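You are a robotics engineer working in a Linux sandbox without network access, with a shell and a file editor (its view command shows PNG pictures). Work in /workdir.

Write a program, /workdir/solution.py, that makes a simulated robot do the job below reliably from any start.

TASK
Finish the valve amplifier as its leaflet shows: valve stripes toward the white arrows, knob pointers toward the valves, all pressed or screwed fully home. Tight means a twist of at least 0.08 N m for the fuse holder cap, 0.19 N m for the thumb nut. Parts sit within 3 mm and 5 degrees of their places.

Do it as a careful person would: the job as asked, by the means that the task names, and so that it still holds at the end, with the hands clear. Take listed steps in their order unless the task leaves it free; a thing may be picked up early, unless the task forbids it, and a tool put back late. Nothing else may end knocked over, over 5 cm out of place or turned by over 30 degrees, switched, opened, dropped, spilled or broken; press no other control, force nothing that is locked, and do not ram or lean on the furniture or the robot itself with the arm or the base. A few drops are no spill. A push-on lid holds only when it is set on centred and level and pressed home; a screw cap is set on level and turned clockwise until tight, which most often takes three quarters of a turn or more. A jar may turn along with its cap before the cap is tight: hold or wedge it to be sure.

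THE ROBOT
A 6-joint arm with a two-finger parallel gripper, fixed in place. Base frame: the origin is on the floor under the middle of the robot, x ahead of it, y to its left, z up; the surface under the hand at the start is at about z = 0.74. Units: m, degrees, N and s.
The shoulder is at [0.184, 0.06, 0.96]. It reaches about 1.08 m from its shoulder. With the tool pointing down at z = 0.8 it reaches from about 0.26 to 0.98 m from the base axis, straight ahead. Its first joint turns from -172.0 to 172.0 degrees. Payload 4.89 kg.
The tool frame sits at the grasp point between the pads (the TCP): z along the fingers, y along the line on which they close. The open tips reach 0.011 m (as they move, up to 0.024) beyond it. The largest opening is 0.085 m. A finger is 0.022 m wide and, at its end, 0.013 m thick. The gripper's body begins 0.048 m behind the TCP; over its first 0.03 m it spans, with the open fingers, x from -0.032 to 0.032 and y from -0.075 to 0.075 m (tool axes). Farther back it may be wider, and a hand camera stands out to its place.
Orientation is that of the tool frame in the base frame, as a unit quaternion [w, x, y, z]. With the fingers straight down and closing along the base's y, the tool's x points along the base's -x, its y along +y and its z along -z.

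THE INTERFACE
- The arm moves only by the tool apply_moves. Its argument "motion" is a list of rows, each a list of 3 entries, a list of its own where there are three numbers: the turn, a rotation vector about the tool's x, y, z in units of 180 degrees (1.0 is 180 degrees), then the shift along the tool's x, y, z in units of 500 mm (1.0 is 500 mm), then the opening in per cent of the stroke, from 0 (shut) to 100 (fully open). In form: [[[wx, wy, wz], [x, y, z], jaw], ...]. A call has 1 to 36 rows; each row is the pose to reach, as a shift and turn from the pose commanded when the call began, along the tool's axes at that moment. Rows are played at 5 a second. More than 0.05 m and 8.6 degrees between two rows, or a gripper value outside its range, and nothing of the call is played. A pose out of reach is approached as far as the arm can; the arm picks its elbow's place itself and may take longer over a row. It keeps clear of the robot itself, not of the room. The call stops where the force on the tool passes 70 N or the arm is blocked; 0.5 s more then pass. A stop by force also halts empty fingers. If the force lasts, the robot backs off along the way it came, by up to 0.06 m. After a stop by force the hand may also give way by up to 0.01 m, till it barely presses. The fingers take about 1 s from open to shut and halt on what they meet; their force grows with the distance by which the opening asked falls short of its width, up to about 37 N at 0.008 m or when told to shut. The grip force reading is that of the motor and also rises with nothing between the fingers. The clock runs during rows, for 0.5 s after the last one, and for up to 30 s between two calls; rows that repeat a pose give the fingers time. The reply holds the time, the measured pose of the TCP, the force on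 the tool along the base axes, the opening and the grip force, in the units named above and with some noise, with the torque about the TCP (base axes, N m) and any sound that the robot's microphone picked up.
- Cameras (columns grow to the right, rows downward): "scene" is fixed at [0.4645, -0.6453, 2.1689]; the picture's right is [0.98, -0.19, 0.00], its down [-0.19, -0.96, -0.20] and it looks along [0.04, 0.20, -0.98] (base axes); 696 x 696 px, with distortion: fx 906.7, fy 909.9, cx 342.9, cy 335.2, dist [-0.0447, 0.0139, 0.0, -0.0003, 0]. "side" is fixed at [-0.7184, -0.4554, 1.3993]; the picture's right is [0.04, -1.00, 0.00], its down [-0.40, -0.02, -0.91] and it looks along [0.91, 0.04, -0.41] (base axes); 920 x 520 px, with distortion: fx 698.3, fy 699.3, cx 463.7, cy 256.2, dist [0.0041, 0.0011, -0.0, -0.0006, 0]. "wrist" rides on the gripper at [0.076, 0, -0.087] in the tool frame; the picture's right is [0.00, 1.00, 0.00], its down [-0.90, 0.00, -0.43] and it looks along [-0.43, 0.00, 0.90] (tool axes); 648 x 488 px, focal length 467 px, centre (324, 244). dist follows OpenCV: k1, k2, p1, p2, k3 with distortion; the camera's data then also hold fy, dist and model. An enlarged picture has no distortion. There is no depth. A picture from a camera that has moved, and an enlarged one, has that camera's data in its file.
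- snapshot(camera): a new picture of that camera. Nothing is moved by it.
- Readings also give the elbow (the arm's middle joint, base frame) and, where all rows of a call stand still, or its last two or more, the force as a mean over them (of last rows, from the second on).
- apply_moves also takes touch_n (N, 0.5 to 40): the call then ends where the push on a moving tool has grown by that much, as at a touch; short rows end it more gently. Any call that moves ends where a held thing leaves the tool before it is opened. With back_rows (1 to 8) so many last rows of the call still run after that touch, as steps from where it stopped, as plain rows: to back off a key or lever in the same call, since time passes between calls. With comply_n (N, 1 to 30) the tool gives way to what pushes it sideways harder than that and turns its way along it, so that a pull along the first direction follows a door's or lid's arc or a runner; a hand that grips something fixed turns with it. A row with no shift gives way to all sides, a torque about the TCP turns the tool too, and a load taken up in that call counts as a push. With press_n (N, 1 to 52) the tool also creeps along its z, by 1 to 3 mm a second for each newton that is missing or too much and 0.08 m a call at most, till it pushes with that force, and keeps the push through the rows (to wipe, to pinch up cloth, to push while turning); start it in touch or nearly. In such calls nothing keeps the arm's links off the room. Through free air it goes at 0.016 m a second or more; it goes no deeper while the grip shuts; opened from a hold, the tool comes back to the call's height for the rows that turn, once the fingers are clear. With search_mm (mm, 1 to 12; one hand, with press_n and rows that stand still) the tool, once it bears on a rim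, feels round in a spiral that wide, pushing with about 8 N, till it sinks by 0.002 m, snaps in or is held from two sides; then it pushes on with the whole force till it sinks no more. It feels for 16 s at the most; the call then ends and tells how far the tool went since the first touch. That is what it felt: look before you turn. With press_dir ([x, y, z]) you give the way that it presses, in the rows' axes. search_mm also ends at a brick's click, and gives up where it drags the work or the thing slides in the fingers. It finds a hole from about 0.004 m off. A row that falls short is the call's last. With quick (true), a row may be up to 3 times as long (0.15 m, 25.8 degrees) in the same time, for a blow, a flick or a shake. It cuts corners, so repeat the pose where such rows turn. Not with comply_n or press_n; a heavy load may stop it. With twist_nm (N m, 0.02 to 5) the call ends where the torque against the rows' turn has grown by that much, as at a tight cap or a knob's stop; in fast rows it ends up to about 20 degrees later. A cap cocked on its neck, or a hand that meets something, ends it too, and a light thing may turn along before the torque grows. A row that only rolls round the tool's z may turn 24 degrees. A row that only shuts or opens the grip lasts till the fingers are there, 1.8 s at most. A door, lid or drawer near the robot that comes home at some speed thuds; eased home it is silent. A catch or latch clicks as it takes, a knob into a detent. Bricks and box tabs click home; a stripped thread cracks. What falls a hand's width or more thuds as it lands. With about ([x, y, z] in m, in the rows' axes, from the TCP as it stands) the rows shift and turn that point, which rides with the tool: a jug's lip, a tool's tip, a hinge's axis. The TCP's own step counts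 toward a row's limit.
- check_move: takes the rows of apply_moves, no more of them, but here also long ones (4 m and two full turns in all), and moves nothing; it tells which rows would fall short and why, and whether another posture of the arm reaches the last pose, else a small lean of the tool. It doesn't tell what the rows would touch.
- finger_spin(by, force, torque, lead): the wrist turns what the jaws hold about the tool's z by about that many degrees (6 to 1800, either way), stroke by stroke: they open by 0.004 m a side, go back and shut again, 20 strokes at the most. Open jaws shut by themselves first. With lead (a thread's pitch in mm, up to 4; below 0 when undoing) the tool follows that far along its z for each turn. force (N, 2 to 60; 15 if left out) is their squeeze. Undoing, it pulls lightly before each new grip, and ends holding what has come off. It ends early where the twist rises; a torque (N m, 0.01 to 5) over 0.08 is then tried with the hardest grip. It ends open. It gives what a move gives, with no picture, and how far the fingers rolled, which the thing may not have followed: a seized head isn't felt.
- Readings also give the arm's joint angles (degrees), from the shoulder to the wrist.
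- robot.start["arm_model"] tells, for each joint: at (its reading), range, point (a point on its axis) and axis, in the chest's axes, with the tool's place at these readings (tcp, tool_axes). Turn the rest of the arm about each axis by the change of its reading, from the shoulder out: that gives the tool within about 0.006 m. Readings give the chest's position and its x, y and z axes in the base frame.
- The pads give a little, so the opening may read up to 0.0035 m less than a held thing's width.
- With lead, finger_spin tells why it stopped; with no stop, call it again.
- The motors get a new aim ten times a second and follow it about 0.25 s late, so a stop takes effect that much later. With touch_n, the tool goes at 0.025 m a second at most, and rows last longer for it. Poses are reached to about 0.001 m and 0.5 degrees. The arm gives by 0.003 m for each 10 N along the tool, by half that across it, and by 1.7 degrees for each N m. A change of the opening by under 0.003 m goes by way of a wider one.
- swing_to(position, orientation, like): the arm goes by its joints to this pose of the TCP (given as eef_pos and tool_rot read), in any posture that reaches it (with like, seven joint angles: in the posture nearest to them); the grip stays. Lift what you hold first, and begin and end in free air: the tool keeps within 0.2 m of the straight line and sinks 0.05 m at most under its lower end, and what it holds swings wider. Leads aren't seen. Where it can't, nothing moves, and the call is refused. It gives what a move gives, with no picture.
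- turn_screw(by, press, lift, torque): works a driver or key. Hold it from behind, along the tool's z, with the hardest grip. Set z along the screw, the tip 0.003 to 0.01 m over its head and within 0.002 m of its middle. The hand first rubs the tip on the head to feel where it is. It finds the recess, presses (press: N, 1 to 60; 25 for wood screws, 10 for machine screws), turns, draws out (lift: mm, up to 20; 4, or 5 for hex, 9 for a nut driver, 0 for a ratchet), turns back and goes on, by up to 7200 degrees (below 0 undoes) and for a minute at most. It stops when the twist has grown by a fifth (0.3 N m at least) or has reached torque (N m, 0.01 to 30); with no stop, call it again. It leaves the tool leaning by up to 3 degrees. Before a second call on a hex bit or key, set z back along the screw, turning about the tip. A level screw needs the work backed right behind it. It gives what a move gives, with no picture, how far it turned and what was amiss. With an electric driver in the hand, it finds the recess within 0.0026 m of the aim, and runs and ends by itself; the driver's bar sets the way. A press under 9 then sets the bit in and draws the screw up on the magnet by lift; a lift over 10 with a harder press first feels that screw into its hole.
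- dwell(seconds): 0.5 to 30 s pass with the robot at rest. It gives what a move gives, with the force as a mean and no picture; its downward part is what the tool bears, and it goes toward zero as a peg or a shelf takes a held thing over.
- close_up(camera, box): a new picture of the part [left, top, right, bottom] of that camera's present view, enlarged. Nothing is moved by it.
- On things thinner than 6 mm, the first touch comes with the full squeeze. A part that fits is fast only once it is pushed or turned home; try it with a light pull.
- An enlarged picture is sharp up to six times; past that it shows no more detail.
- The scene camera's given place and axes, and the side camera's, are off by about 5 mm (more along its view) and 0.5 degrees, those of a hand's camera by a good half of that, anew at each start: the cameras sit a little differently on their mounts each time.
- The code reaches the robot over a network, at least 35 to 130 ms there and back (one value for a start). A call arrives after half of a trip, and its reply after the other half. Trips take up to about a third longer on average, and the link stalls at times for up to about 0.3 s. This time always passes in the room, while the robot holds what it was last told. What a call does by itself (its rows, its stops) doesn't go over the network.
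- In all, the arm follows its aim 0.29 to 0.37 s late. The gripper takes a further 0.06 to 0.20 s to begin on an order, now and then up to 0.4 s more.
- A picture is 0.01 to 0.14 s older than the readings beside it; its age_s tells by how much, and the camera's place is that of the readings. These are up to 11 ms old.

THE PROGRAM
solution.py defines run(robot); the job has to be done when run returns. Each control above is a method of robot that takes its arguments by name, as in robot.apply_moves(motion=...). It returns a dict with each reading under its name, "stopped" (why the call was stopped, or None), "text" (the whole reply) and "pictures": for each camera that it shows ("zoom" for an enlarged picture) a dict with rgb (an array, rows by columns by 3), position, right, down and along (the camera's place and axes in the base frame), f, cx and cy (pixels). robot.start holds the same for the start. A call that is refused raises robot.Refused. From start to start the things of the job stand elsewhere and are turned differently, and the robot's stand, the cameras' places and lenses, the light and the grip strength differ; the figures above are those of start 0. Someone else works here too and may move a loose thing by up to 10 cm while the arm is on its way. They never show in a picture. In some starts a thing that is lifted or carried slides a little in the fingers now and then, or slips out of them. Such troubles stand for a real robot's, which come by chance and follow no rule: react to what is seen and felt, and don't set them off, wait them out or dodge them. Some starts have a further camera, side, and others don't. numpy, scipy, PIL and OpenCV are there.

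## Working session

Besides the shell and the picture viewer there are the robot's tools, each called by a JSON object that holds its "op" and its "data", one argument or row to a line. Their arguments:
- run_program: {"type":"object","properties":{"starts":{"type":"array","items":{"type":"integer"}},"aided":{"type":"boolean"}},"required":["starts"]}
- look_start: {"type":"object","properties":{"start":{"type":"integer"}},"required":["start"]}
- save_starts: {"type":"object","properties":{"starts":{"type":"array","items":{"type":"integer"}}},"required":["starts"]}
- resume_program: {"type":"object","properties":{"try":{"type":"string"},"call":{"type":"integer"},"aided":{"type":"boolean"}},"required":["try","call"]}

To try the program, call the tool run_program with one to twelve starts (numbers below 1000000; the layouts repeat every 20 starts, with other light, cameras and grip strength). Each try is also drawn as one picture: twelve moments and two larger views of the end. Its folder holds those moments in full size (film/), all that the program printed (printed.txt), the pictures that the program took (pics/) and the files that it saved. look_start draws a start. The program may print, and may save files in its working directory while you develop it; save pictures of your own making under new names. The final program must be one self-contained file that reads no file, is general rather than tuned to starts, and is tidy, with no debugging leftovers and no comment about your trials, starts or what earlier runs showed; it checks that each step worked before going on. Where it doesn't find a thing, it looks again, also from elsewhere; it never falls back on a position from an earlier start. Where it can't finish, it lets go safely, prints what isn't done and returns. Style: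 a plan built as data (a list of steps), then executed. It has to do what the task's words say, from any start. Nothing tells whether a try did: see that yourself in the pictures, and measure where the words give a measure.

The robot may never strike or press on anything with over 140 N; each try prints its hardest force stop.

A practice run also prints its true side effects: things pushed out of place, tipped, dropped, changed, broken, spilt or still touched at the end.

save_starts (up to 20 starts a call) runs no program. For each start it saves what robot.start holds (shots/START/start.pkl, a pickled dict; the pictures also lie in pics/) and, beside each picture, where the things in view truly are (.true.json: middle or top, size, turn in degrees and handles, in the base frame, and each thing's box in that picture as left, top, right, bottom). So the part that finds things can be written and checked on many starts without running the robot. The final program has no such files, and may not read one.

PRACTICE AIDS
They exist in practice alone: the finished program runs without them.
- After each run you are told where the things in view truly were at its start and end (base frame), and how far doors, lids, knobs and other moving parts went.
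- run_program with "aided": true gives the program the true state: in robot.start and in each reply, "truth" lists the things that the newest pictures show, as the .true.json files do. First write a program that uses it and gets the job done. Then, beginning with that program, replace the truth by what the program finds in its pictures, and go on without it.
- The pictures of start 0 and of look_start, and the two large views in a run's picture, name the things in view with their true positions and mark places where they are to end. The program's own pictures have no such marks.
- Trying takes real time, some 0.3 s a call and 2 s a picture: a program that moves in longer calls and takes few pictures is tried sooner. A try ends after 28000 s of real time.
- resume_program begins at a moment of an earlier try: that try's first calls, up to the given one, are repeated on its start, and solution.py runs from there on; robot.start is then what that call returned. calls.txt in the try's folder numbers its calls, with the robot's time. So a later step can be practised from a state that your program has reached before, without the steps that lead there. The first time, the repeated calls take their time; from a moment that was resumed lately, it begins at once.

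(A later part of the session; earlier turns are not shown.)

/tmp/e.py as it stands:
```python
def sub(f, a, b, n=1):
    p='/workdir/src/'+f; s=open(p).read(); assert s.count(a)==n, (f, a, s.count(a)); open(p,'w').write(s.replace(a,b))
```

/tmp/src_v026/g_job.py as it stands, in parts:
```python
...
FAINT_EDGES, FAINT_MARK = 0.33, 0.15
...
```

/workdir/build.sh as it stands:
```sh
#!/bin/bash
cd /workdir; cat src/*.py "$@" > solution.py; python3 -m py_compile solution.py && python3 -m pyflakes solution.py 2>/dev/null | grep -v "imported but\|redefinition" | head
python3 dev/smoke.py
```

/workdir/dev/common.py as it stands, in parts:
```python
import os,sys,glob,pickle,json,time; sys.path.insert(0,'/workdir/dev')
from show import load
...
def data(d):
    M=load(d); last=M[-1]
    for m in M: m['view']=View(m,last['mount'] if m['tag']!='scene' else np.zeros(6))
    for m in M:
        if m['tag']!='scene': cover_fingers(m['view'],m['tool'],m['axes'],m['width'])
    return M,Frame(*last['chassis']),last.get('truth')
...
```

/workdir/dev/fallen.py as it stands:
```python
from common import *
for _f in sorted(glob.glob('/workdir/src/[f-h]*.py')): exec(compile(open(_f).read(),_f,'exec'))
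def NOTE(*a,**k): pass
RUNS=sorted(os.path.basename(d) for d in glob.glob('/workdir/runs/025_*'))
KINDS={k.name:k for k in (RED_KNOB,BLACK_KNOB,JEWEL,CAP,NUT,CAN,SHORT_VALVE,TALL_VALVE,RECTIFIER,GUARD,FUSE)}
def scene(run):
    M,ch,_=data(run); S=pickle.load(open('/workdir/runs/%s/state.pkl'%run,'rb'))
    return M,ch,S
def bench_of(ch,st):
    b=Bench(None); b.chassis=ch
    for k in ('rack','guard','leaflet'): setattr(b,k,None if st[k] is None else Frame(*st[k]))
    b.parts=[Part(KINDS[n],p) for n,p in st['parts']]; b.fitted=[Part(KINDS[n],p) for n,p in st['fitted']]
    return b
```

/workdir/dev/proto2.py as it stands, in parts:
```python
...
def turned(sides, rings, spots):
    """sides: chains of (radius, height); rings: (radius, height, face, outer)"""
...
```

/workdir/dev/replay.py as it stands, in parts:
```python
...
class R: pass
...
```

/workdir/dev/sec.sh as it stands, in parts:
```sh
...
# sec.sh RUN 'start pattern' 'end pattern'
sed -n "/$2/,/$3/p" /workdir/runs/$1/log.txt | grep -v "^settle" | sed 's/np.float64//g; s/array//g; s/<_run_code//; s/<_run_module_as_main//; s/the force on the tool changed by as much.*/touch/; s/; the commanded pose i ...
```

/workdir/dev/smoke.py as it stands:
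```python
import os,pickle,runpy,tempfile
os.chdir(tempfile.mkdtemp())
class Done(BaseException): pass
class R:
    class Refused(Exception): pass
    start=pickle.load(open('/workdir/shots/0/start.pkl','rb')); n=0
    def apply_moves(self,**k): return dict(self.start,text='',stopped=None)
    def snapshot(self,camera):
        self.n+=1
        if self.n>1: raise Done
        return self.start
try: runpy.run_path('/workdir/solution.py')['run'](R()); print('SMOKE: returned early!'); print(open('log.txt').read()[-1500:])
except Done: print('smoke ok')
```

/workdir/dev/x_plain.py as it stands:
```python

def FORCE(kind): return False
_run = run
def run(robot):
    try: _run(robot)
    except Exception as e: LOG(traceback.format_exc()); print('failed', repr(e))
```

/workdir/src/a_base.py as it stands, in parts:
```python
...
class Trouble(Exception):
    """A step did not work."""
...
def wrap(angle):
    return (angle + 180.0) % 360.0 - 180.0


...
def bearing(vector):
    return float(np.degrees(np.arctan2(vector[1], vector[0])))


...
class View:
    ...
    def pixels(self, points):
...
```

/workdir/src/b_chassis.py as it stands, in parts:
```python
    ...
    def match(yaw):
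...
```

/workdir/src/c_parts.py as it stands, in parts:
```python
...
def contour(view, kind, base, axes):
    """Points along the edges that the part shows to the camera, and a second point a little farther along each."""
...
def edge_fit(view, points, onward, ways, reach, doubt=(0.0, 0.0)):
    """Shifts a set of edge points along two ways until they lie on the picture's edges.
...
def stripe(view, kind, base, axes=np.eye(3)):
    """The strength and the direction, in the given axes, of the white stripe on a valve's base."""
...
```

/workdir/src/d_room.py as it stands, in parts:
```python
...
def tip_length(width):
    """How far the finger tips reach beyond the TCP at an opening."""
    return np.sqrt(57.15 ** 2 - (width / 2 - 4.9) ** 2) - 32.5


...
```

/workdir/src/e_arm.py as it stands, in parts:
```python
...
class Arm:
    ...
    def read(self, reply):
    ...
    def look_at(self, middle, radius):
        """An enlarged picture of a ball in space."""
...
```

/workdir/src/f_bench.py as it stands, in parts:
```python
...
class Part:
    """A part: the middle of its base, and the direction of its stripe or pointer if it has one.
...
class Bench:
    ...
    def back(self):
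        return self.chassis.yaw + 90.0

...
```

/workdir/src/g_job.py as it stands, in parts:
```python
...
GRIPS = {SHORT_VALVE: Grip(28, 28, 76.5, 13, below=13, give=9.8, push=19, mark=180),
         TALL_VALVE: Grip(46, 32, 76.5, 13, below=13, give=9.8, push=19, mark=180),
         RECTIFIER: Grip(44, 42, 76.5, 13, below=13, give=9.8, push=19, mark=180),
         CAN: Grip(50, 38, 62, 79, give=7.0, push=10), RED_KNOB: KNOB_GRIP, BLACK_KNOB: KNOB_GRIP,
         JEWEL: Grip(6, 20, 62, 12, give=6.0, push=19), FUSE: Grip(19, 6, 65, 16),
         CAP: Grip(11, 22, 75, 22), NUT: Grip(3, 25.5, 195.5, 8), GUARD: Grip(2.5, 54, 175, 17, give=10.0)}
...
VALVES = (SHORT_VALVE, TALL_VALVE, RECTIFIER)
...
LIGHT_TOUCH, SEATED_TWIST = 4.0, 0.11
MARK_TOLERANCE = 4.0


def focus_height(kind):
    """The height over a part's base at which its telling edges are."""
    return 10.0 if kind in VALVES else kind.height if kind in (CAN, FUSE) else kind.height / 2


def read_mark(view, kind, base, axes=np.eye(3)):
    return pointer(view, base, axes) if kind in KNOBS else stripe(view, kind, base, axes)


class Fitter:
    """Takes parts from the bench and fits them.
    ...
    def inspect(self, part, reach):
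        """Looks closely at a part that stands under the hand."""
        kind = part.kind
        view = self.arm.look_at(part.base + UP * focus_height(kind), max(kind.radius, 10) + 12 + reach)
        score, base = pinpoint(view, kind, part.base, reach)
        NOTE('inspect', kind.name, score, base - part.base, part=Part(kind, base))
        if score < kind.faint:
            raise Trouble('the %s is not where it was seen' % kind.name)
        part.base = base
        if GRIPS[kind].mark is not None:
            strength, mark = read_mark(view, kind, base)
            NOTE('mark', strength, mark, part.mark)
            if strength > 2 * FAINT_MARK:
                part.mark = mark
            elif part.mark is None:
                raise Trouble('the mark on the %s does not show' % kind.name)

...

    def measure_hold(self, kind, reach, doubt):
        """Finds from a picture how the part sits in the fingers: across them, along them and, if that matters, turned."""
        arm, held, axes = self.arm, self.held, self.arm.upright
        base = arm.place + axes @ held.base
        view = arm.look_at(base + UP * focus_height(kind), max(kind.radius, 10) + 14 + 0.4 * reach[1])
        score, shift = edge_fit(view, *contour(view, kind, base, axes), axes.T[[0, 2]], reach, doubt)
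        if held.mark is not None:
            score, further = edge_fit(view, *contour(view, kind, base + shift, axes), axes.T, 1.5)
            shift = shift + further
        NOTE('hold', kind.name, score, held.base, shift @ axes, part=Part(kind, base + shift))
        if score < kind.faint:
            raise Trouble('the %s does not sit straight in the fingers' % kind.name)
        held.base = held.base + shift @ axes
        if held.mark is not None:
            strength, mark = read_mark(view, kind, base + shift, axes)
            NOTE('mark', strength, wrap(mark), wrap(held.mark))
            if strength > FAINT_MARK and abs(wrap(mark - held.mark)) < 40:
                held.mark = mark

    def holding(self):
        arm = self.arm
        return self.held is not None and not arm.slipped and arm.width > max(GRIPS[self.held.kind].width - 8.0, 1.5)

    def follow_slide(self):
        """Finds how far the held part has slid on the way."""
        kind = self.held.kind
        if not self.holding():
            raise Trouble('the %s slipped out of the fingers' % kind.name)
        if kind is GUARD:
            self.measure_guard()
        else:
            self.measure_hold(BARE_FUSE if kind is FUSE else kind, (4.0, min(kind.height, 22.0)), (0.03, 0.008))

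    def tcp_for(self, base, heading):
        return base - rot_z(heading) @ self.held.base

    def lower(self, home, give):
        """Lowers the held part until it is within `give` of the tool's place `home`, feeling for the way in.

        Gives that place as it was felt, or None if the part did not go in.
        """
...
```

View /tmp/a.png

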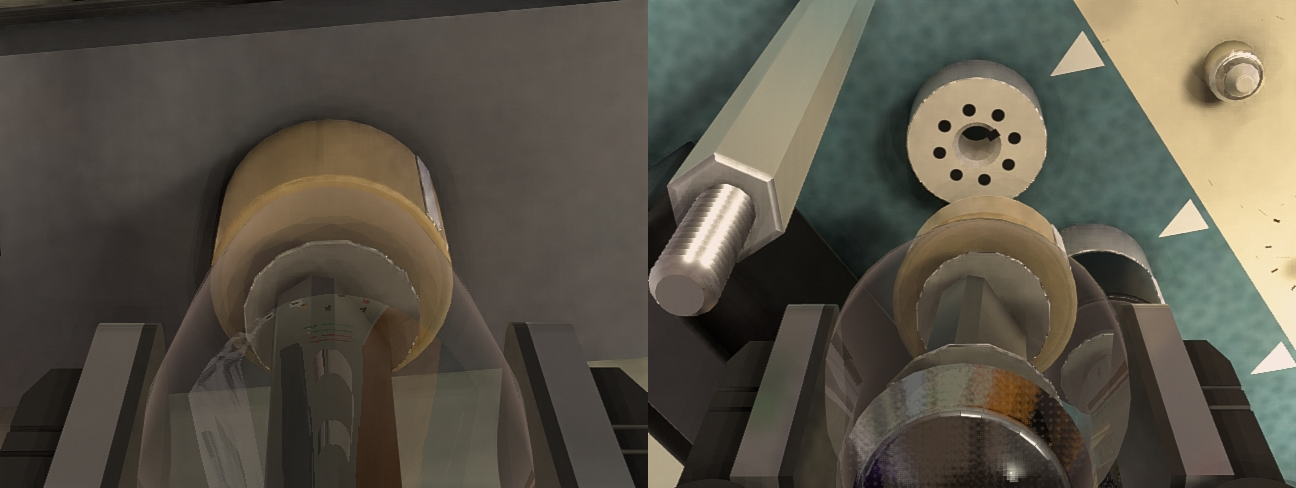

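```bash
cd /workdir; cat > /tmp/q.py <<'E'
import sys; sys.path.insert(0,'/workdir/dev')
from replay import *
M,ch,_=data('028_start121')
print([t for t in M[45]['truth'] if 'rect' in t['name']], M[45]['tool'], M[45]['axes'])
for i in (43,45):
    m=M[i]; view=m['view']; up=m['axes']*[-1,1,-1]; held=np.array([-0.2,0.4,-66.5]); pivot=np.array([0,0,-12.])
    out=[]
    for tilt in range(-30,31,2):
        T=Rotation.from_euler('y',tilt,degrees=True).as_matrix(); axes=up@T
        base=m['tool']+up@pivot+axes@(held-pivot)
        s,sh=edge_fit(view,*contour(view,RECTIFIER,base,axes),axes.T[[0,2]],(6.,12.),(0.01,0.005))
        s2,sh2=edge_fit(view,*contour(view,RECTIFIER,base+sh,axes),axes.T,1.5)
        print(i,tilt,round(s,2),round(s2,2),sh@axes,sh2@axes)
        out.append((s2,base+sh+sh2,axes))
    _,b,a=max(out,key=lambda o:o[0]); im=m['rgb'].copy()
    for p in view.pixels(contour(view,RECTIFIER,b,a)[0]): cv2.circle(im,tuple(int(v) for v in p),1,(0,255,0),-1)
cv2.imwrite('/tmp/a.png',im[...,::-1])
E
python3 /tmp/q.py
```

```text
[{'name': 'bulbous rectifier valve', 'centre': [0.414, -0.448, 0.89], 'size': [0.042, 0.042, 0.111], 'yaw': -126.0, 'tilt': 16, 'foot_top_z': [0.829, 0.951]}] [ 413.4 -448.3  919.3] [[-1.  -0.3  0. ]
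 [-0.3  1.   0. ]
 [-0.  -0.  -1. ]]
43 -30 0.23 0.24 [ 0.8 -0.  -0. ] [-0.1  0.6 -0. ]
43 -28 0.31 0.32 [-5.6  0.  -0. ] [-0.4 -1.3 -0. ]
43 -26 0.28 0.32 [-3.8  0.  -0.1] [-0.9 -1.4 -0. ]
43 -24 0.21 0.31 [-0.8  0.   0. ] [-1.1 -0.  -0. ]
43 -22 0.27 0.28 [-0.1 -0.  -0.6] [-0.   0.1  0. ]
43 -20 0.27 0.27 [-0.2  0.  -0. ] [-0.2 -0.7 -0. ]
43 -18 0.27 0.28 [ 0.3 -0.   0.7] [-0.  -0.3 -0. ]
43 -16 0.29 0.3 [ 1.2 -0.   0.5] [ 0.  -0.2 -0. ]
43 -14 0.27 0.28 [ 2.2 -0.   0.6] [-0.  -0.2 -0. ]
43 -12 0.24 0.26 [ 0.1 -0.  -0. ] [ 0.5 -2.  -0. ]
43 -10 0.31 0.33 [-4.9  0.   0.4] [-2.1 -0.1 -0. ]
43 -8 0.38 0.38 [-6.5  0.   0.6] [-0.  0. -0.]
43 -6 0.41 0.41 [-5.1  0.  -0. ] [-0. -0. -0.]
43 -4 0.44 0.45 [-1.7  0.   0. ] [-0. -0. -0.]
43 -2 0.5 0.5 [-0.9  0.   0.1] [0. 0. 0.]
43 0 0.56 0.56 [-0.  0. -0.] [0. 0. 0.]
43 2 0.49 0.49 [ 1.4  0.  -0.9] [-0. -0. -0.]
43 4 0.42 0.43 [ 1.6 -0.  -0.1] [ 0.4 -0.2 -0. ]
43 6 0.39 0.39 [ 2.2 -0.  -0.1] [ 0.7 -0.1  0. ]
43 8 0.37 0.37 [ 2.9 -0.  -0.1] [-0.  0.  0.]
43 10 0.35 0.35 [ 4.3 -0.   0.7] [ 0.1 -0.   0. ]
43 12 0.33 0.33 [ 5.4 -0.   0.6] [ 0.1 -0.1 -0. ]
43 14 0.22 0.22 [-0.  -0.   0.7] [ 0.5 -0.3  0. ]
43 16 0.23 0.23 [ 0.2 -0.   1.3] [ 0.1 -0.1 -0. ]
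43 18 0.23 0.23 [ 0.9 -0.   1.3] [ 0.1 -0.   0. ]
43 20 0.23 0.23 [ 0.  -0.   0.1] [-0. -0.  0.]
43 22 0.24 0.25 [-0.1 -0.   1.7] [-0.  -0.1 -0. ]
43 24 0.26 0.26 [ 0.  -0.   3.4] [-0.1 -0.1  0. ]
43 26 0.26 0.26 [ 0.  -0.   3.7] [ 0.5 -0.  -0. ]
43 28 0.25 0.25 [ 0.1 -0.   4. ] [ 1.7  0.5 -0. ]
43 30 0.25 0.25 [ 0.4 -0.   4. ] [-0.5  0.3  0. ]
45 -30 0.24 0.26 [-0.1  0.  -0. ] [-0.7 -0.8  0. ]
45 -28 0.24 0.25 [ 0.6 -0.   0. ] [-0.3 -0.8  0. ]
45 -26 0.28 0.28 [-2.7  0.  -0.7] [-0. -0.  0.]
45 -24 0.25 0.26 [-1.  -0.  -0.3] [ 0.2 -0.3 -0. ]
45 -22 0.24 0.25 [-0.4 -0.  -0. ] [ 0.   0.1 -0. ]
45 -20 0.24 0.24 [0.6 0.  0. ] [ 0.7  0.7 -0. ]
45 -18 0.22 0.28 [-0.5  0.  -1.2] [-1.5  1.6  0. ]
45 -16 0.24 0.28 [-0.3  0.  -0. ] [-0.2  1.8 -0. ]
45 -14 0.24 0.28 [ 0.7  0.  -0. ] [ 0.6  1.6 -0. ]
45 -12 0.27 0.35 [-1.8  0.   1. ] [-0.9  1.2  0. ]
45 -10 0.26 0.33 [-0.7 -0.   0.9] [-1.3  1.1  0. ]
45 -8 0.26 0.32 [ 0.2 -0.   0.9] [-1.3  1.  -0. ]
45 -6 0.27 0.29 [0.2 0.  2.8] [-1.6  1.   0. ]
45 -4 0.26 0.32 [-1.1  0.   0. ] [ 1.7  1.2 -0. ]
45 -2 0.27 0.32 [-0.1 -0.  -0. ] [ 1.2  1.7 -0. ]
45 0 0.3 0.31 [-0.2 -0.   2.7] [ 0.8  1.7 -0. ]
45 2 0.28 0.32 [1.2 0.  0.8] [1.2 1.5 0. ]
45 4 0.31 0.32 [0.7 0.  3.6] [-0.  -0.1 -0. ]
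45 6 0.32 0.32 [ 2.2 -0.   2.2] [0.1 0.1 0. ]
45 8 0.29 0.31 [ 2.9 -0.   2.2] [0.8 0.8 0. ]
45 10 0.29 0.3 [3.2 0.  2.2] [ 0.5 -0.4 -0. ]
45 12 0.31 0.31 [ 6.1  0.  -0. ] [ 0.1 -0.1  0. ]
45 14 0.25 0.31 [-0.5  0.  -3.4] [-0.7  2.3 -0. ]
45 16 0.26 0.27 [-0.   0.  -1.2] [-0.2  0.5 -0. ]
45 18 0.27 0.28 [ 0.2 -0.   0.7] [-0.3 -0.6 -0. ]
45 20 0.25 0.26 [0.  0.  0.1] [0.  0.6 0. ]
45 22 0.25 0.26 [ 0.  -0.   0.8] [-0.1  0.7 -0. ]
45 24 0.25 0.26 [ 0.7 -0.   0.7] [0.8 1.  0. ]
45 26 0.23 0.25 [ 0.9 -0.   1.3] [0.5 0.6 0. ]
45 28 0.22 0.26 [ 0.  -0.   1.3] [-2.2  1.8 -0. ]
45 30 0.27 0.29 [ 0.3 -0.   8.3] [ 0.1 -1.   0. ]
```

```bash
cd /workdir; cat > /tmp/q.py <<'E'
import sys; sys.path.insert(0,'/workdir/dev')
from replay import *
M,ch,_=data('028_start121')
m=M[45]; view=m['view']; up=m['axes']*[-1,1,-1]; c=np.array([414,-448,890.])-m['bias']
print((c-m['tool'])@up, m['bias'], ch.yaw)
out=[]
for tilt in range(-20,21,4):
  row=[]
  for side in range(-12,13,4):
    axes=up@Rotation.from_rotvec([side,tilt,0],degrees=True).as_matrix()
    base=c-axes[:,2]*42.5
    s,sh=edge_fit(view,*contour(view,RECTIFIER,base,axes),axes.T,4.)
    row.append(int(100*s)); out.append((s,base+sh,axes,tilt,side,sh@axes))
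  print(tilt,row)
out.sort(key=lambda o:-o[0]); ims=[]
for o in out[:1]+[o for o in out if o[3]==-16 and o[4]==0]:
    _,b,a=o[:3]; print(o[0],o[3:]); im=m['rgb'].copy()
    for p in view.pixels(contour(view,RECTIFIER,b,a)[0]): cv2.circle(im,tuple(int(v) for v in p),1,(0,255,0),-1)
    ims.append(im)
cv2.imwrite('/tmp/a.png',np.hstack(ims)[...,::-1])
E
python3 /tmp/q.py
```

```text
[  1.7   0.2 -29.2] [-1.1 -0.4 -0.1] -128.13686181707058
-20 [31, 33, 34, 37, 38, 36, 33]
-16 [32, 32, 35, 39, 47, 36, 31]
-12 [31, 33, 34, 37, 37, 34, 30]
-8 [32, 33, 34, 37, 36, 33, 29]
-4 [32, 30, 31, 33, 34, 32, 32]
0 [27, 32, 34, 33, 33, 35, 31]
4 [29, 32, 34, 33, 34, 31, 32]
8 [30, 31, 35, 34, 32, 31, 32]
12 [25, 29, 30, 30, 29, 30, 28]
16 [25, 29, 26, 25, 25, 25, 27]
20 [26, 27, 29, 26, 27, 28, 24]
0.47568950057029724 (-16, 4, array([-0. ,  0.6,  0. ]))
0.3916703164577484 (-16, 0, array([-0.1,  1.9, -0. ]))
```

View /tmp/a.png

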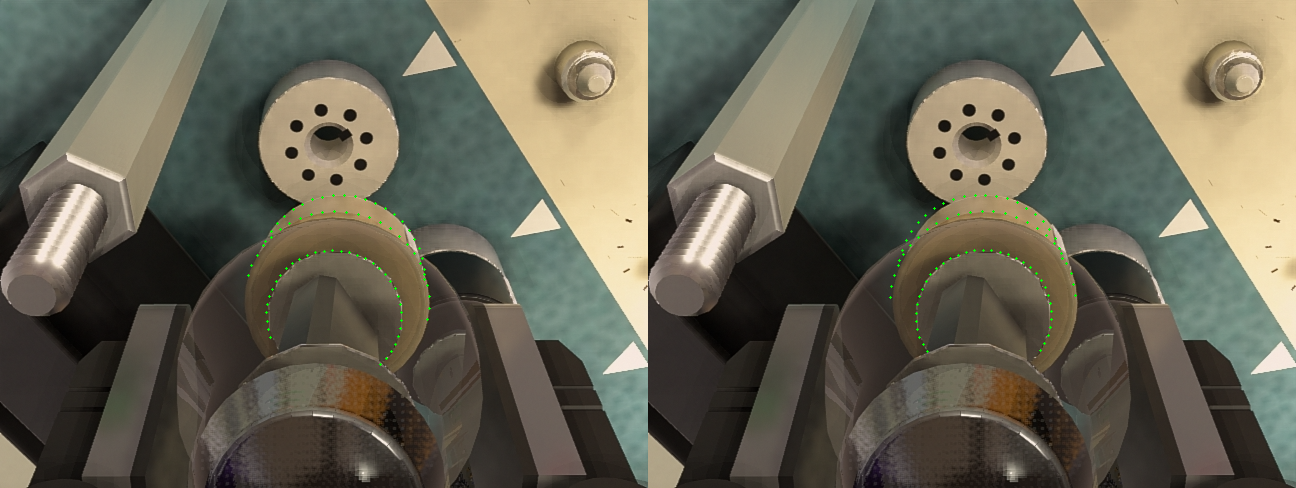

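```bash
cd /workdir; cat > /tmp/p.py <<'E'
exec(open('/tmp/e.py').read())
sub('g_job.py','''        if score < kind.faint:
            raise Trouble('the %s does not sit straight in the fingers' % kind.name)
        held.base = held.base + shift @ axes
''','''        if score < kind.faint + 0.1:
            self.check_swing(view, kind, score)
        if score < kind.faint:
            raise Trouble('the %s does not sit straight in the fingers' % kind.name)
        held.base = held.base + shift @ axes
''')
sub('g_job.py','''    def holding(self):
''','''    def check_swing(self, view, kind, straight):
        """Tries whether a swung part fits the picture better than a straight one. If so, it is to be put back with a leaning hand."""
        arm, held, fits = self.arm, self.held, []
        pads = UP * (11 - tip_length(GRIPS[held.kind].width))
        for swing in range(-28, 29, 4):
            for side in (-4, 0, 4):
                axes = arm.upright @ Rotation.from_rotvec([side, swing, 0], degrees=True).as_matrix()
                base = arm.place + arm.upright @ pads + axes @ (held.base - pads)
                score, shift = edge_fit(view, *contour(view, kind, base, axes), axes.T[[0, 2]], (6.0, 8.0), (0.005, 0.003))
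                fits.append((score, swing, base + shift))
        score, swing, base = max(fits, key=lambda fit: fit[0])
        NOTE('swing', score, swing, (base - arm.place) @ arm.upright)
        if abs(swing) >= 8 and score > max(straight, kind.faint) + 0.08:
            held.base = Rotation.from_euler('y', -swing, degrees=True).apply((base - arm.place) @ arm.upright)
            self.source = (*self.source[:2], -swing)
            raise Trouble('the %s has swung in the fingers' % kind.name)

    def holding(self):
''')
E
python3 /tmp/p.py
cat > dev/t_swing.py <<'E'
import sys; sys.path.insert(0,'/workdir/dev')
from replay import *
num=lambda s:[float(x) for x in re.findall(r'-?\d+\.?\d*',s)]
notes=[]
def NOTE(*a,**k): notes.append(a)
import fallen; fallen.NOTE=NOTE
for d in sorted(glob.glob('/workdir/runs/02[2-9]_*/log.txt')):
    L=open(d).read().split('\n'); run=d.split('/')[-2]; M=None
    for i,l in enumerate(L):
        mm=re.match(r'  \* hold ([a-z ]+) (0\.\d+) \[(.*?)\]',l)
        if not mm or mm[1]=='guard': continue
        kind=KINDS[mm[1]]; s=float(mm[2]); k2=BARE_FUSE if kind is FUSE and 'follow_slide' in L[i-1] else kind
        if s>=k2.faint+0.1: continue
        if M is None: M,ch,_=data(run)
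        m=M[int(L[i-1].split()[2])]
        f=R(); f.arm=R(); f.arm.place=m['tool']; f.arm.upright=m['axes']*[-1,1,-1]; f.held=Part(kind,np.array(num(mm[3]))); f.source=(0,0,0); t0=time.time()
        try: Fitter.check_swing(f,m['view'],k2,s); r=''
        except Trouble as e: r='SWUNG %s %s'%(f.held.base,f.source)
        print(run,i,kind.name,s,'%.2f'%notes[-1][1],notes[-1][2:],l.split('tilt')[-1] if 'tilt' in l else '',r,'%.1fs'%(time.time()-t0),flush=True)
E
export OMP_NUM_THREADS=1; timeout 550 python3 dev/t_swing.py
```

```text
Traceback (most recent call last):
  File "/workdir/dev/t_swing.py", line 14, in <module>
    if M is None: M,ch,_=data(run)
                         ~~~~^^^^^
  File "/workdir/dev/common.py", line 7, in data
    M=load(d); last=M[-1]
                    ~^^^^
IndexError: list index out of range
```

```bash
cd /workdir; du -sh runs; df -h . | tail -1; ls runs/*/meta00.pks | cut -d/ -f2 | cut -c1-3 | uniq -c; sed -i 's/    L=open(d).read().split/    if not glob.glob(d[:-7]+"meta*"): continue\n    L=open(d).read().split/' dev/t_swing.py; export OMP_NUM_THREADS=1; timeout 550 python3 dev/t_swing.py
```

```text
4.4G	runs
/dev/vda        252G  6.3G   75G   8% /
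      1 024
     12 025
     11 028
025_start61 350 thumb nut 0.37 0.38 (0, array([ -0.6,   0.9, -26.5]))   2.6s
028_start121 237 rectifier valve 0.32 0.33 (-16, array([ 10.6,   4.2, -64.7]))  16  2.1s
028_start121 810 fuse 0.39 0.56 (28, array([-19.2,  -0. , -43.9]))  0 SWUNG [  3.7  -0.  -47.8] (0, 0, -28) 2.9s
028_start123 230 rectifier valve 0.4 0.47 (4, array([  0.2,   4.1, -64.4]))  4  2.3s
028_start124 429 black knob 0.41 0.49 (-4, array([ -6. ,   0.9, -26.6]))  0  1.5s
028_start125 726 fuse 0.41 0.57 (24, array([-15. ,   2.1, -41.4]))  0 SWUNG [  3.1   2.1 -43.9] (0, 0, -24) 2.5s
028_start127 242 rectifier valve 0.42 0.34 (12, array([ -6.9,   3.7, -60.6]))  2  1.5s
028_start127 541 fuse 0.41 0.62 (28, array([-17.8,  -0. , -44.4]))  0 SWUNG [  5.1  -0.  -47.6] (0, 0, -28) 1.9s
028_start128 232 rectifier valve 0.43 0.32 (0, array([ -3.6,   0.1, -58.9]))  2  2.3s
028_start131 820 fuse 0.34 0.56 (28, array([-19.2,   2.3, -42.9]))  0 SWUNG [  3.1   2.3 -46.9] (0, 0, -28) 3.2s
```

```bash
cd /workdir; cat > /tmp/p.py <<'E'
exec(open('/tmp/e.py').read())
sub('g_job.py','''                score, shift = edge_fit(view, *contour(view, kind, base, axes), axes.T[[0, 2]], (6.0, 8.0), (0.005, 0.003))
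                fits.append((score, swing, base + shift))
''','''                for ways, reach in (([0, 2], (6.0, 1.0)), ([0, 1], 2.0), ([0, 2], (6.0, 8.0)), ([0, 1], 1.0)):
                    score, shift = edge_fit(view, *contour(view, kind, base, axes), axes.T[ways], reach)
                    base = base + shift
                fits.append((score, swing, base))
''')
sub('g_job.py','if score < kind.faint + 0.1:','if kind in VALVES and score < kind.faint + 0.1:')
E
python3 /tmp/p.py; sed -i 's/if s>=k2.faint+0.1: continue/if kind not in VALVES or s>=k2.faint+0.15: continue/' dev/t_swing.py;  export OMP_NUM_THREADS=1; timeout 550 python3 dev/t_swing.py
```

```text
025_start74 160 rectifier valve 0.47 0.58 (0, array([  0.2,   3. , -71.4]))  2  8.2s
028_start121 237 rectifier valve 0.32 0.48 (-16, array([ 13.6,   3.7, -70.5]))  16 SWUNG [ -6.4   3.7 -71.6] (0, 0, 16) 5.4s
028_start123 230 rectifier valve 0.4 0.47 (4, array([  0.4,   4.1, -64.6]))  4  7.9s
028_start127 242 rectifier valve 0.42 0.45 (4, array([  0.1,   3. , -66.6]))  2  5.6s
028_start128 232 rectifier valve 0.43 0.44 (0, array([  0.3,  -1.1, -66. ]))  2  5.0s
```

```bash
cd /workdir; cat > dev/t_rock.py <<'E'
import sys; sys.path.insert(0,'/workdir/dev')
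from replay import *
num=lambda s:[float(x) for x in re.findall(r'-?\d+\.?\d*',s)]
for d in sorted(glob.glob('/workdir/runs/02[2-9]_*/log.txt')):
    if not glob.glob(d[:-7]+"meta*"): continue
    L=open(d).read().split('\n'); run=d.split('/')[-2]; M=None
    for i,l in enumerate(L):
        mm=re.match(r'  \* hold (rectifier valve) (0\.\d+) \[(.*?)\] \[(.*?)\].*yaw (\S+) tilt (\d+)',l)
        if not mm or 'follow_slide' not in L[i-1]: continue
        kind=KINDS[mm[1]]; s=float(mm[2])
        if M is None: M,ch,_=data(run)
        m=M[int(L[i-1].split()[2])]; up=m['axes']*[-1,1,-1]; view=m['view']; held=np.array(num(mm[3])); sh=np.array(num(mm[4]))
        true=wrap(float(mm[5])-90-bearing(up[:,0]))
        old=stripe(view,kind,m['tool']+up@(held+sh),up)[1]
        pads=UP*(11-tip_length(42)); fits=[]; t0=time.time()
        for swing in (-3,0,3):
          for side in (-4,-2,0,2,4):
            axes=up@Rotation.from_rotvec([side,swing,0],degrees=True).as_matrix()
            base=m['tool']+up@pads+axes@((held+sh)*[1,0,1]-pads)
            for ways,reach in (([0,1],2.0),([0,2],(2.0,3.0)),([0,1],0.8)):
                score,shift=edge_fit(view,*contour(view,kind,base,axes),axes.T[ways],reach); base=base+shift
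            fits.append((score,swing,side,base,axes))
        score,swing,side,base,axes=max(fits,key=lambda f:f[0])
        new=stripe(view,kind,base,axes)[1]
        gap=[x for x in L[i:] if '* gap rect' in x]
        print(run,s,'%.2f'%score,swing,side,'tilt',mm[6],held+sh,(base-m['tool'])@up,'true %.0f old %.1f new %.1f'%(true,wrap(old-true),wrap(new-true)),'| seen',gap[0].split('|')[0].split()[-1] if gap else '', 'final %.1f'%wrap(float(gap[0].split('yaw')[1].split()[0])-ch.yaw) if gap and 'yaw' in gap[0] else '','%.1fs'%(time.time()-t0),flush=True)
E
export OMP_NUM_THREADS=1; timeout 550 python3 dev/t_rock.py
```

```text
022_start7 0.48 0.49 0 -2 tilt 1 [  0.2   0.3 -66.3] [  0.7  -0.3 -66.9] true -125 old 0.4 new -1.1 | seen -0.67 final -0.2 1.5s
024_start7 0.51 0.52 0 0 tilt 0 [ -0.2   0.5 -66.3] [  0.3   0.6 -67.4] true -125 old 1.4 new 2.4 | seen -1.09 final -1.2 1.2s
028_start120 0.49 0.49 0 0 tilt 0 [ -0.2   0.3 -66.7] [ -0.4   0.3 -66.2] true -125 old 1.2 new 0.6 | seen -0.62 final -0.4 1.4s
028_start121 0.32 0.35 3 0 tilt 16 [  0.7   2.1 -64.4] [  1.1   1.7 -68.3] true 127 old 111.8 new 3.1 | seen   1.1s
028_start123 0.4 0.53 3 2 tilt 4 [  1.8   2.1 -63.3] [  0.3   3.2 -63.7] true -128 old -4.0 new -0.7 | seen 1.33 final 3.2 1.4s
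028_start124 0.49 0.50 0 0 tilt 0 [ -1.   -0.2 -66.6] [ -1.3  -0.2 -65.9] true 125 old -1.8 new -1.1 | seen 1.48 final 1.0 0.9s
028_start125 0.49 0.49 0 0 tilt 0 [  0.    0.4 -66.7] [ -0.3   0.5 -66. ] true 126 old -0.7 new 0.1 | seen 0.04 final -0.1 0.9s
028_start126 0.48 0.49 0 0 tilt 0 [ -0.4   0.8 -66.8] [ -0.8   0.7 -66. ] true -126 old 0.9 new -0.4 | seen -0.69 final -0.5 1.3s
028_start127 0.42 0.49 0 2 tilt 2 [  0.2   1.4 -64.2] [  0.    2.4 -64. ] true -127 old -3.4 new 1.3 | seen 0.02 final 2.7 1.0s
028_start128 0.43 0.48 0 -2 tilt 2 [  0.9  -1.1 -67.2] [  0.3  -1.9 -66. ] true 128 old 1.6 new -0.8 | seen -0.58 final -1.3 1.3s
028_start129 0.53 0.53 0 0 tilt 0 [ -0.8  -0.2 -65.6] [ -0.9  -0.2 -65.4] true 124 old -0.9 new -0.7 | seen 1.44 final 1.7 1.0s
028_start130 0.54 0.55 0 0 tilt 0 [ -0.1   0.1 -66.9] [ -0.5   0.1 -66.1] true 125 old -1.9 new -1.3 | seen 1.24 final 1.8 1.4s
028_start131 0.49 0.50 0 0 tilt 0 [  0.    0.9 -67.9] [ -0.8   0.8 -66.1] true 125 old -0.8 new -0.3 | seen 0.37 final 0.9 1.0s
```

```bash
cd /workdir; python3 - <<'E'
import re
p='/workdir/src/g_job.py'; s=open(p).read()
a=s.index('    def measure_hold('); b=s.index('    def holding(self):')
s=s[:a]+'''    def measure_hold(self, kind, reach, doubt):
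        """Finds from a picture how the part sits in the fingers: across them, along them and, if that matters, turned."""
        arm, held, axes = self.arm, self.held, self.arm.upright
        base = arm.place + axes @ held.base
        view = arm.look_at(base + UP * focus_height(kind), max(kind.radius, 10) + 14 + 0.4 * reach[1])
        score, shift = edge_fit(view, *contour(view, kind, base, axes), axes.T[[0, 2]], reach, doubt)
        base = base + shift
        if held.mark is not None:
            score, shift = edge_fit(view, *contour(view, kind, base, axes), axes.T, 1.5)
            base = base + shift
        if kind in VALVES and score < STRAIGHT_VALVE:
            score, base, axes = self.measure_swing(view, score, base)
        NOTE('hold', kind.name, score, held.base, (base - arm.place) @ arm.upright - held.base, part=Part(kind, base))
        if score < kind.faint:
            raise Trouble('the %s does not sit straight in the fingers' % kind.name)
        held.base = (base - arm.place) @ arm.upright
        if held.mark is not None:
            strength, mark = read_mark(view, kind, base, axes)
            NOTE('mark', strength, wrap(mark), wrap(held.mark))
            if strength > FAINT_MARK and abs(wrap(mark - held.mark)) < 40:
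                held.mark = mark

    def measure_swing(self, view, score, base):
        """The score, base and axes of a valve that may have swung between the pads.

        If it has swung too far to be fitted, the hand is to lean by as much as it puts it back.
        """
        arm, held = self.arm, self.held
        pads = UP * (11 - tip_length(GRIPS[held.kind].width))
        fits = [(score + 0.03, 0, base, arm.upright)]
        for swing in range(-28, 29, 4):
            for side in range(-4, 5, 2):
                axes = arm.upright @ Rotation.from_rotvec([side, swing, 0], degrees=True).as_matrix()
                base = arm.place + arm.upright @ pads + axes @ (held.base - pads)
                for ways, reach in (([0, 2], (6.0, 1.0)), ([0, 1], 2.0), ([0, 2], (6.0, 8.0)), ([0, 1], 1.0)):
                    score, shift = edge_fit(view, *contour(view, held.kind, base, axes), axes.T[ways], reach)
                    base = base + shift
                fits.append((score - 0.003 * abs(swing), swing, base, axes))
        score, swing, base, axes = max(fits, key=lambda fit: fit[0])
        NOTE('swing', fits[0][0], score, swing, (base - arm.place) @ arm.upright)
        if abs(swing) >= 8 and score > held.kind.faint:
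            held.base = Rotation.from_euler('y', -swing, degrees=True).apply((base - arm.place) @ arm.upright)
            self.source = (*self.source[:2], -swing)
            raise Trouble('the %s has swung in the fingers' % held.kind.name)
        return score, base, axes

'''+s[b:]
s=s.replace("MARK_TOLERANCE = 4.0\n","MARK_TOLERANCE = 4.0\nSTRAIGHT_VALVE = 0.46\n")
open(p,'w').write(s)
E
cat > dev/t_swing.py <<'E'
import sys; sys.path.insert(0,'/workdir/dev')
from replay import *
num=lambda s:[float(x) for x in re.findall(r'-?\d+\.?\d*',s)]
notes=[]
def NOTE(*a,**k): notes.append(a)
import fallen; fallen.NOTE=NOTE
for d in sorted(glob.glob('/workdir/runs/02[2-9]_*/log.txt')):
    if not glob.glob(d[:-7]+"meta*"): continue
    L=open(d).read().split('\n'); run=d.split('/')[-2]; M=None
    for i,l in enumerate(L):
        mm=re.match(r'  \* hold ([a-z ]+) (0\.\d+) \[(.*?)\]',l)
        if not mm or mm[1]=='guard': continue
        kind=KINDS[mm[1]]; s=float(mm[2])
        if kind not in VALVES or s>=0.48: continue
        if M is None: M,ch,_=data(run)
        m=M[int(L[i-1].split()[2])]
        f=Fitter.__new__(Fitter); f.arm=R(); f.arm.place=m['tool']; f.arm.upright=up=m['axes']*[-1,1,-1]; f.arm.look_at=lambda *a:m['view']
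        true=wrap(float(l.split('yaw')[1].split()[0])-90-bearing(up[:,0])) if 'yaw' in l else 125
        f.held=Part(kind,np.array(num(mm[3])),true); f.source=(0,0,0); t0=time.time(); notes.clear()
        try: f.measure_hold(kind,(4.,22.),(0.03,0.008)); r=''
        except Trouble as e: r='%s %s'%(e,f.source)
        print(run,i,kind.name,s,[n for n in notes if n[0]=='swing'],f.held.base,'%.1f'%wrap(f.held.mark-true),l.split('tilt')[-1] if 'tilt' in l else '',r,'%.1fs'%(time.time()-t0),flush=True)
E
export OMP_NUM_THREADS=1; timeout 550 python3 dev/t_swing.py | sed "s/np.float64//g; s/\([0-9]\.[0-9][0-9]\)[0-9]*/\1/g"; cat dev/t_shift.py
```

```text
025_start74 160 rectifier valve 0.47 [] [  0.5   1.  -72.3] 0.0  2  0.9s
028_start121 237 rectifier valve 0.32 [('swing', (0.34), (0.43), -16, array([ 13.6,   3.7, -70.5]))] [ -6.4   3.7 -71.6] 0.0  16 the rectifier valve has swung in the fingers (0, 0, 16) 9.5s
028_start123 230 rectifier valve 0.4 [('swing', (0.43), (0.49), 4, array([  0.3,   3.2, -64.6]))] [  0.3   3.2 -64.6] -0.7  4  12.5s
028_start127 242 rectifier valve 0.42 [('swing', (0.44), (0.49), 0, array([  0.2,   2.4, -64.3]))] [  0.2   2.4 -64.3] 1.4  2  8.4s
028_start128 232 rectifier valve 0.43 [('swing', (0.45), (0.48), 0, array([  0.3,  -1.9, -65.9]))] [  0.3  -1.9 -65.9] -0.8  2  9.7s
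from t_fit import *
fits={}
for f in 'abj': fits.update(pickle.load(open('/tmp/fits_%s.pkl'%f,'rb')))
class R: pass
def rescuer(run):
    M,ch,S=scene(run); r=R(); r.start=pickle.load(open('/workdir/shots/%d/start.pkl'%(int(run[-2:])%20),'rb'))
    f=Rescuer(r); b=bench_of(ch,S['last']); b.arm=f.arm; f.bench=b
    b.vacated=[p for n,p in S['first']['parts'] if KINDS[n] in LOOSE_STOCK and all(apart(p,q.base)>3 for q in b.parts)]
    return f,M,ch,S
if __name__=='__main__':
  for run in RUNS[int(sys.argv[1])::2]:
    f,M,ch,S=rescuer(run)
    for (r,n),(k,base,axis) in fits.items():
        if r!=run: continue
        kind=KINDS[k]; t0=time.time(); tilt=np.degrees(np.arccos(axis[2])); p=ch.local(base)
        if tilt<14 and (p[2]<3 and kind not in VALVES): continue
        try:
            hold,(spot,heading,lean)=f.plan_shift(Part(kind,base,axis=axis))
            print(run[-2:],n,k[:9],p,'tilt %d'%tilt,'| worth %.1f lean %d -> %d'%(hold.worth,hold.lean,hold.release),'up' if hold.upright else 'LIE','foot',hold.foot,'to',ch.local(spot)[:2],'turn %d'%wrap(heading-hold.heading),'%.1fs'%(time.time()-t0),flush=True)
        except Trouble as e: print(run[-2:],n,k[:9],p,'tilt %d'%tilt,'NONE %.1fs'%(time.time()-t0),flush=True)
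```

```bash
cd /workdir; grep -n "measure_swing\|WRIST_DEPTH\|cramped\|hold.slant" src/*.py | cut -c1-140; sed -i "s/'up' if hold.upright else 'LIE'/'LIE' if hold.slant else 'up'/" dev/t_shift.py; export OMP_NUM_THREADS=1; (timeout 500 python3 dev/t_shift.py 0 > /tmp/s0.txt 2>&1 & timeout 500 python3 dev/t_shift.py 1 > /tmp/s1.txt 2>&1; wait); cat /tmp/s0.txt /tmp/s1.txt | cut -c1-170
```

```text
src/g_job.py:219:            score, base, axes = self.measure_swing(view, score, base)
src/g_job.py:230:    def measure_swing(self, view, score, base):
src/h_rescue.py:6:WRIST_RADIUS, WRIST_DEPTH = 62, 95.0
src/h_rescue.py:87:        return (abs(arm.wrist_turn(tcp, heading)) < WRIST_LIMIT - 20 and relief.lift(chain, WRIST_RADIUS) < -WRIST_DEPTH
src/h_rescue.py:96:        grip, racked = GRIPS[kind], kind in VALVES and not hold.slant
src/h_rescue.py:98:        poses = [(0.0, hold.release)] + [(90.0 - hold.slant + turn, LEANS[0]) for turn in (-12, 12) if hold.slant]
src/h_rescue.py:160:            cramped = kind not in VALVES and self.best_heading(kind, stand)[0] < LEAST_ROOM
src/h_rescue.py:161:            if cramped or stray.axis[2] < 0.97 or np.linalg.norm(stand - stray.base) > 5:
61 94 red knob [  81.1 -119.5   11.6] tilt 90 NONE 0.6s
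61 98 black kno [ 35.8 -29.1  73.2] tilt 89 NONE 0.3s
61 102 lamp jewe [206.  -45.4  16.3] tilt 128 NONE 0.2s
61 78 short val [-338.4  -14.    16. ] tilt 92 NONE 0.3s
61 82 shield ca [40.1 12.5 74.7] tilt 41 | worth 28.7 lean 0 -> -41 up foot [  5.    0.  -78.1] to [304.5 111. ] turn -2 1.6s
61 86 tall valv [-286.2  125.9   16.2] tilt 90 | worth 17.2 lean 0 -> 0 LIE foot [  5.    0.  -27.6] to [304.5 111. ] turn -136 0.6s
61 90 rectifier [-203.6  137.6   22.9] tilt 94 NONE 0.2s
63 100 red knob [ 21.  -26.9  80.2] tilt 178 | worth 6.0 lean 55 -> -35 LIE foot [ 16.    0.  -27.6] to [368. -76.] turn -34 1.8s
63 108 red knob [ 89.1 -78.5  72.7] tilt 87 NONE 0.2s
63 80 short val [-186.7 -161.3   15. ] tilt 90 | worth 17.4 lean 0 -> 0 LIE foot [ -3.8   0.  -30. ] to [368. -76.] turn 136 0.5s
63 84 short val [-181.7  109.7   15.2] tilt 89 | worth 16.6 lean 20 -> 20 LIE foot [ -5.2   0.  -27.3] to [368. -76.] turn -128 0.4s
63 88 shield ca [-125.7  128.5   20.2] tilt 91 NONE 0.7s
63 92 tall valv [-196.7  -41.8   15.7] tilt 90 NONE 0.4s
63 96 rectifier [-219.7  141.4   17.6] tilt 90 NONE 0.2s
65 68 short val [-192.7  -71.3   15.3] tilt 90 | worth 31.1 lean -35 -> 55 up foot [-12.7   0.  -39.7] to [-286.2  -30. ] turn 87 0.8s
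65 72 shield ca [-11.   12.1  73.9] tilt 40 | worth 30.8 lean 0 -> -40 up foot [ 15.    0.  -63.1] to [319. 139.] turn -5 1.5s
65 76 shield ca [311.2  32.   19.4] tilt 90 | worth 17.7 lean 0 -> 0 LIE foot [  0.2   0.  -30. ] to [319. 139.] turn -48 1.0s
65 80 tall valv [-342.9   57.    16.1] tilt 90 | worth 31.2 lean -35 -> 55 up foot [-11.8   0.  -50.5] to [-286.2  -30. ] turn 49 0.7s
65 84 rectifier [-229.5   77.1   15.7] tilt 86 NONE 0.2s
68 96 fuse hold [362.  140.5  10.9] tilt 89 | worth 30.5 lean -35 -> 54 up foot [-16.6   0.  -24.2] to [328. 215.] turn -3 0.4s
68 76 short val [-296.   -23.7   14.9] tilt 91 NONE 0.2s
68 84 short val [-198.1   45.8   16.2] tilt 91 NONE 0.2s
68 88 shield ca [278.  177.1  19. ] tilt 89 | worth 17.7 lean 0 -> 0 LIE foot [ -0.    0.  -29.9] to [328. 215.] turn 147 0.8s
70 86 black kno [ 51.7 -52.   61.9] tilt 4 | worth 33.0 lean 0 -> -2 up foot [ -5.4   0.  -26.1] to [347.  49.] turn 0 2.2s
70 94 red knob [ 81.4 -35.9  80.4] tilt 178 | worth 4.7 lean -35 -> 53 LIE foot [-18.5   0.  -24.2] to [303. -47.] turn -27 1.5s
70 98 lamp jewe [121.9  25.6  80.4] tilt 153 NONE 0.2s
70 78 shield ca [335.7 144.6  19.7] tilt 90 | worth 17.7 lean 0 -> 0 LIE foot [  0.2   0.  -30. ] to [347.  49.] turn -15 2.6s
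70 82 tall valv [-238.7  183.2   42.8] tilt 112 | worth 16.5 lean 0 -> -22 LIE foot [  7.    0.  -33.4] to [347.  49.] turn -24 0.6s
75 83 red knob [ 69.1 -22.5  80.3] tilt 177 | worth 1.8 lean -42 -> 46 LIE foot [-19.8   0.  -26.6] to [ 338. -149.] turn -47 1.3s
75 91 fuse hold [305.2 -14.   10.8] tilt 91 | worth 17.8 lean 0 -> 1 LIE foot [  0.1   0.  -26.5] to [ 338. -149.] turn 13 0.4s
75 71 shield ca [ 85.1  66.3 115.9] tilt 0 | worth 34.0 lean 0 -> 0 up foot [ -0.    0.  -54.9] to [ 338. -149.] turn -10 7.7s
75 75 shield ca [202.5  83.8  19.5] tilt 90 | worth 25.8 lean -35 -> 55 up foot [-17.5   0.  -56.1] to [ 338. -149.] turn 19 0.8s
62 53 red knob [169.2 -51.6  62.2] tilt 5 | worth 31.7 lean -20 -> -15 up foot [ -2.8   0.  -27.7] to [352.   8.] turn 5 2.2s
62 57 black kno [ 63.7 -26.3  62. ] tilt 5 | worth 32.9 lean 0 -> 5 up foot [  4.7   0.  -26.3] to [352.   8.] turn 4 1.6s
62 65 thumb nut [-32.   46.1  62.1] tilt 5 NONE 1.1s
64 111 lamp jewe [194.7 -43.5  17.8] tilt 155 NONE 0.7s
64 115 fuse hold [214.2 -98.2  10.6] tilt 89 | worth 13.3 lean 0 -> 0 LIE foot [  1.4   0.  -29.9] to [390. -32.] turn -3 0.5s
64 79 shield ca [248.2  75.8  19.3] tilt 90 | worth 31.0 lean -42 -> 48 up foot [ -8.2   0.  -50.2] to [390. -32.] turn -46 1.1s
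64 91 tall valv [-44.5  37.   78.9] tilt 91 NONE 0.4s
66 88 red knob [127.5 -41.7  73.6] tilt 91 NONE 0.5s
66 92 fuse hold [219.9 108.5  10.9] tilt 89 | worth 16.1 lean 20 -> 20 LIE foot [ -1.8   0.  -28.2] to [373. 119.] turn -83 0.6s
66 68 shield ca [284.5  96.9  20. ] tilt 90 | worth 28.7 lean -35 -> 55 up foot [ -9.    0.  -32.2] to [373. 119.] turn -102 1.3s
66 72 shield ca [326.4 157.   19.5] tilt 90 | worth 31.1 lean -42 -> 48 up foot [ -8.1   0.  -50.3] to [373. 119.] turn 10 1.1s
66 76 rectifier [-157.2  159.1   17.7] tilt 89 NONE 0.3s
69 90 red knob [ 151.8 -134.3   12.1] tilt 91 | worth 27.1 lean -35 -> 56 up foot [-16.2   0.  -23.6] to [287. -53.] turn -91 1.2s
69 86 rectifier [245.3 -22.6  15.8] tilt 85 NONE 0.5s
74 102 black kno [ 78.1 -83.7  61.5] tilt 3 | worth 32.5 lean 0 -> 3 up foot [ -1.    0.  -26.2] to [370. 110.] turn -2 2.0s
74 110 red knob [178.7   7.9  61.1] tilt 3 | worth 29.4 lean 40 -> 41 up foot [ -8.2   0.  -27.7] to [370. 110.] turn -14 1.6s
74 118 fuse hold [249.1  27.   10.5] tilt 90 | worth 6.1 lean -35 -> -35 LIE foot [ -0.4   0.  -31.1] to [370. 110.] turn 0 0.5s
74 78 shield ca [292.9  99.7  83.1] tilt 179 | worth 15.1 lean -42 -> 47 LIE foot [-10.    0.  -26.4] to [370. 110.] turn 4 5.0s
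74 86 tall valv [-27.   34.2  77.2] tilt 88 NONE 0.3s
74 94 rectifier [-275.9  117.7   36.9] tilt 88 | worth 15.2 lean 20 -> 18 LIE foot [ -0.2   0.  -30.8] to [370. 110.] turn 0 0.3s
74 114 lamp jewe [139.5  14.9  61.3] tilt 1 NONE 1.0s
77 70 short val [-367.1  262.9   16.2] tilt 92 | worth 17.6 lean 0 -> -2 LIE foot [ -0.5   0.  -26.8] to [375.  90.] turn -28 1.3s
77 74 shield ca [315.1  27.7  20.1] tilt 90 | worth 29.4 lean 62 -> -28 up foot [  5.2   0.  -65.6] to [375.  90.] turn 16 1.8s
77 78 tall valv [-93.3 122.   18.4] tilt 92 NONE 0.3s
```

```bash
cd /workdir; for f in $(grep -l "left the tool" runs/0*/log.txt); do r=$(echo $f | cut -d/ -f2); awk -v r=$r '/\* == /{k=$0} /left the tool/{sub(/ *\* == /,"",k); s=$0; sub(/ F .*/,"",s); print r, "|", k, "|", s}' $f; done | cut -c1-170; echo; grep -H "slipped" runs/026*/printed.txt; ls runs | cut -c1-3 | uniq -c | tr '\n' ' '
```

```text
014_start9 |  | travel<go<bring t 632.5 [150.   -2.5 247.3] h -0.3
014_start9 |  | <run_path>.Trouble: the arm was stopped on its way: stopped in row 13: the held thing left the tool; the commanded pose is now the measured one
015_start0 |  | travel<go<set_guard t 1354.2 [-53.1 -10.3 299.2] h 80.1
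016_start0 |  | travel<go<see t 1223.6 [-11.    0.4 363.4] h -9.8
020_start49 | valve guard 0 | travel<go<set_on t 992.2 [-351.   132.7  242. ] h -16.5
021_start0 |  | drop<_run_code t 681.9 [-351.7  -65.3  242.9] h 20.7
021_start3 |  | drop<_run_code t 338.6 [-223.2  117.9  301.9] h -25.0
022_start10 | fuse holder cap 0 | move t 1177.2 [-301.4   28.5   61.1] h -7.2
022_start7 | shield can 0 | travel<go<set_on t 347.8 [188.  143.  294.3] h 17.3
022_start8 | fuse holder cap 0 | move t 1309.5 [-297.1    4.7   57.9] h 17.0
028_start120 | thumb nut 2 | travel<go<put_down t 1639.6 [369.3  -2.9 266.9] h 38.2
028_start125 | valve guard 0 | travel<go<set_on t 1407.8 [-393.    95.3   83.9] h -11.9
028_start125 | thumb nut 1 | travel<go<set_on t 2197.3 [296.8  -6.1 251. ] h 0.4
028_start128 | thumb nut 1 | travel<go<put_down t 1781.6 [393.   43.7 204.9] h 45.4
028_start130 | shield can 0 | travel<go<set_on t 375.9 [352.7 134.8 295.1] h 6.9
028_start130 | shield can 3 | travel<go<put_down t 1414.5 [368.3 -24.4 288.4] h -178.3
028_start130 | shield can 0 | move<shift<make_ready t 1556.1 [338.8  13.   66.8] h 28.0

runs/026_start106/printed.txt:valve guard: the part slipped out of the fingers
runs/026_start106/printed.txt:thumb nut: the part slipped out of the fingers
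runs/026_start117/printed.txt:thumb nut: the part slipped out of the fingers
      1 002       1 003       1 004       1 005       1 006       1 007       1 008       1 009       1 010       4 011       8 012       4 013       2 014       8 015       4 016      10 017       1 018       8 019      12 020       6 021       6 022       1 024      12 025      12 026      12 027      12 028       1 029 
```

```bash
cd /workdir; ./build.sh dev/dbg.py dev/x_plain.py
```

```text
smoke ok
```

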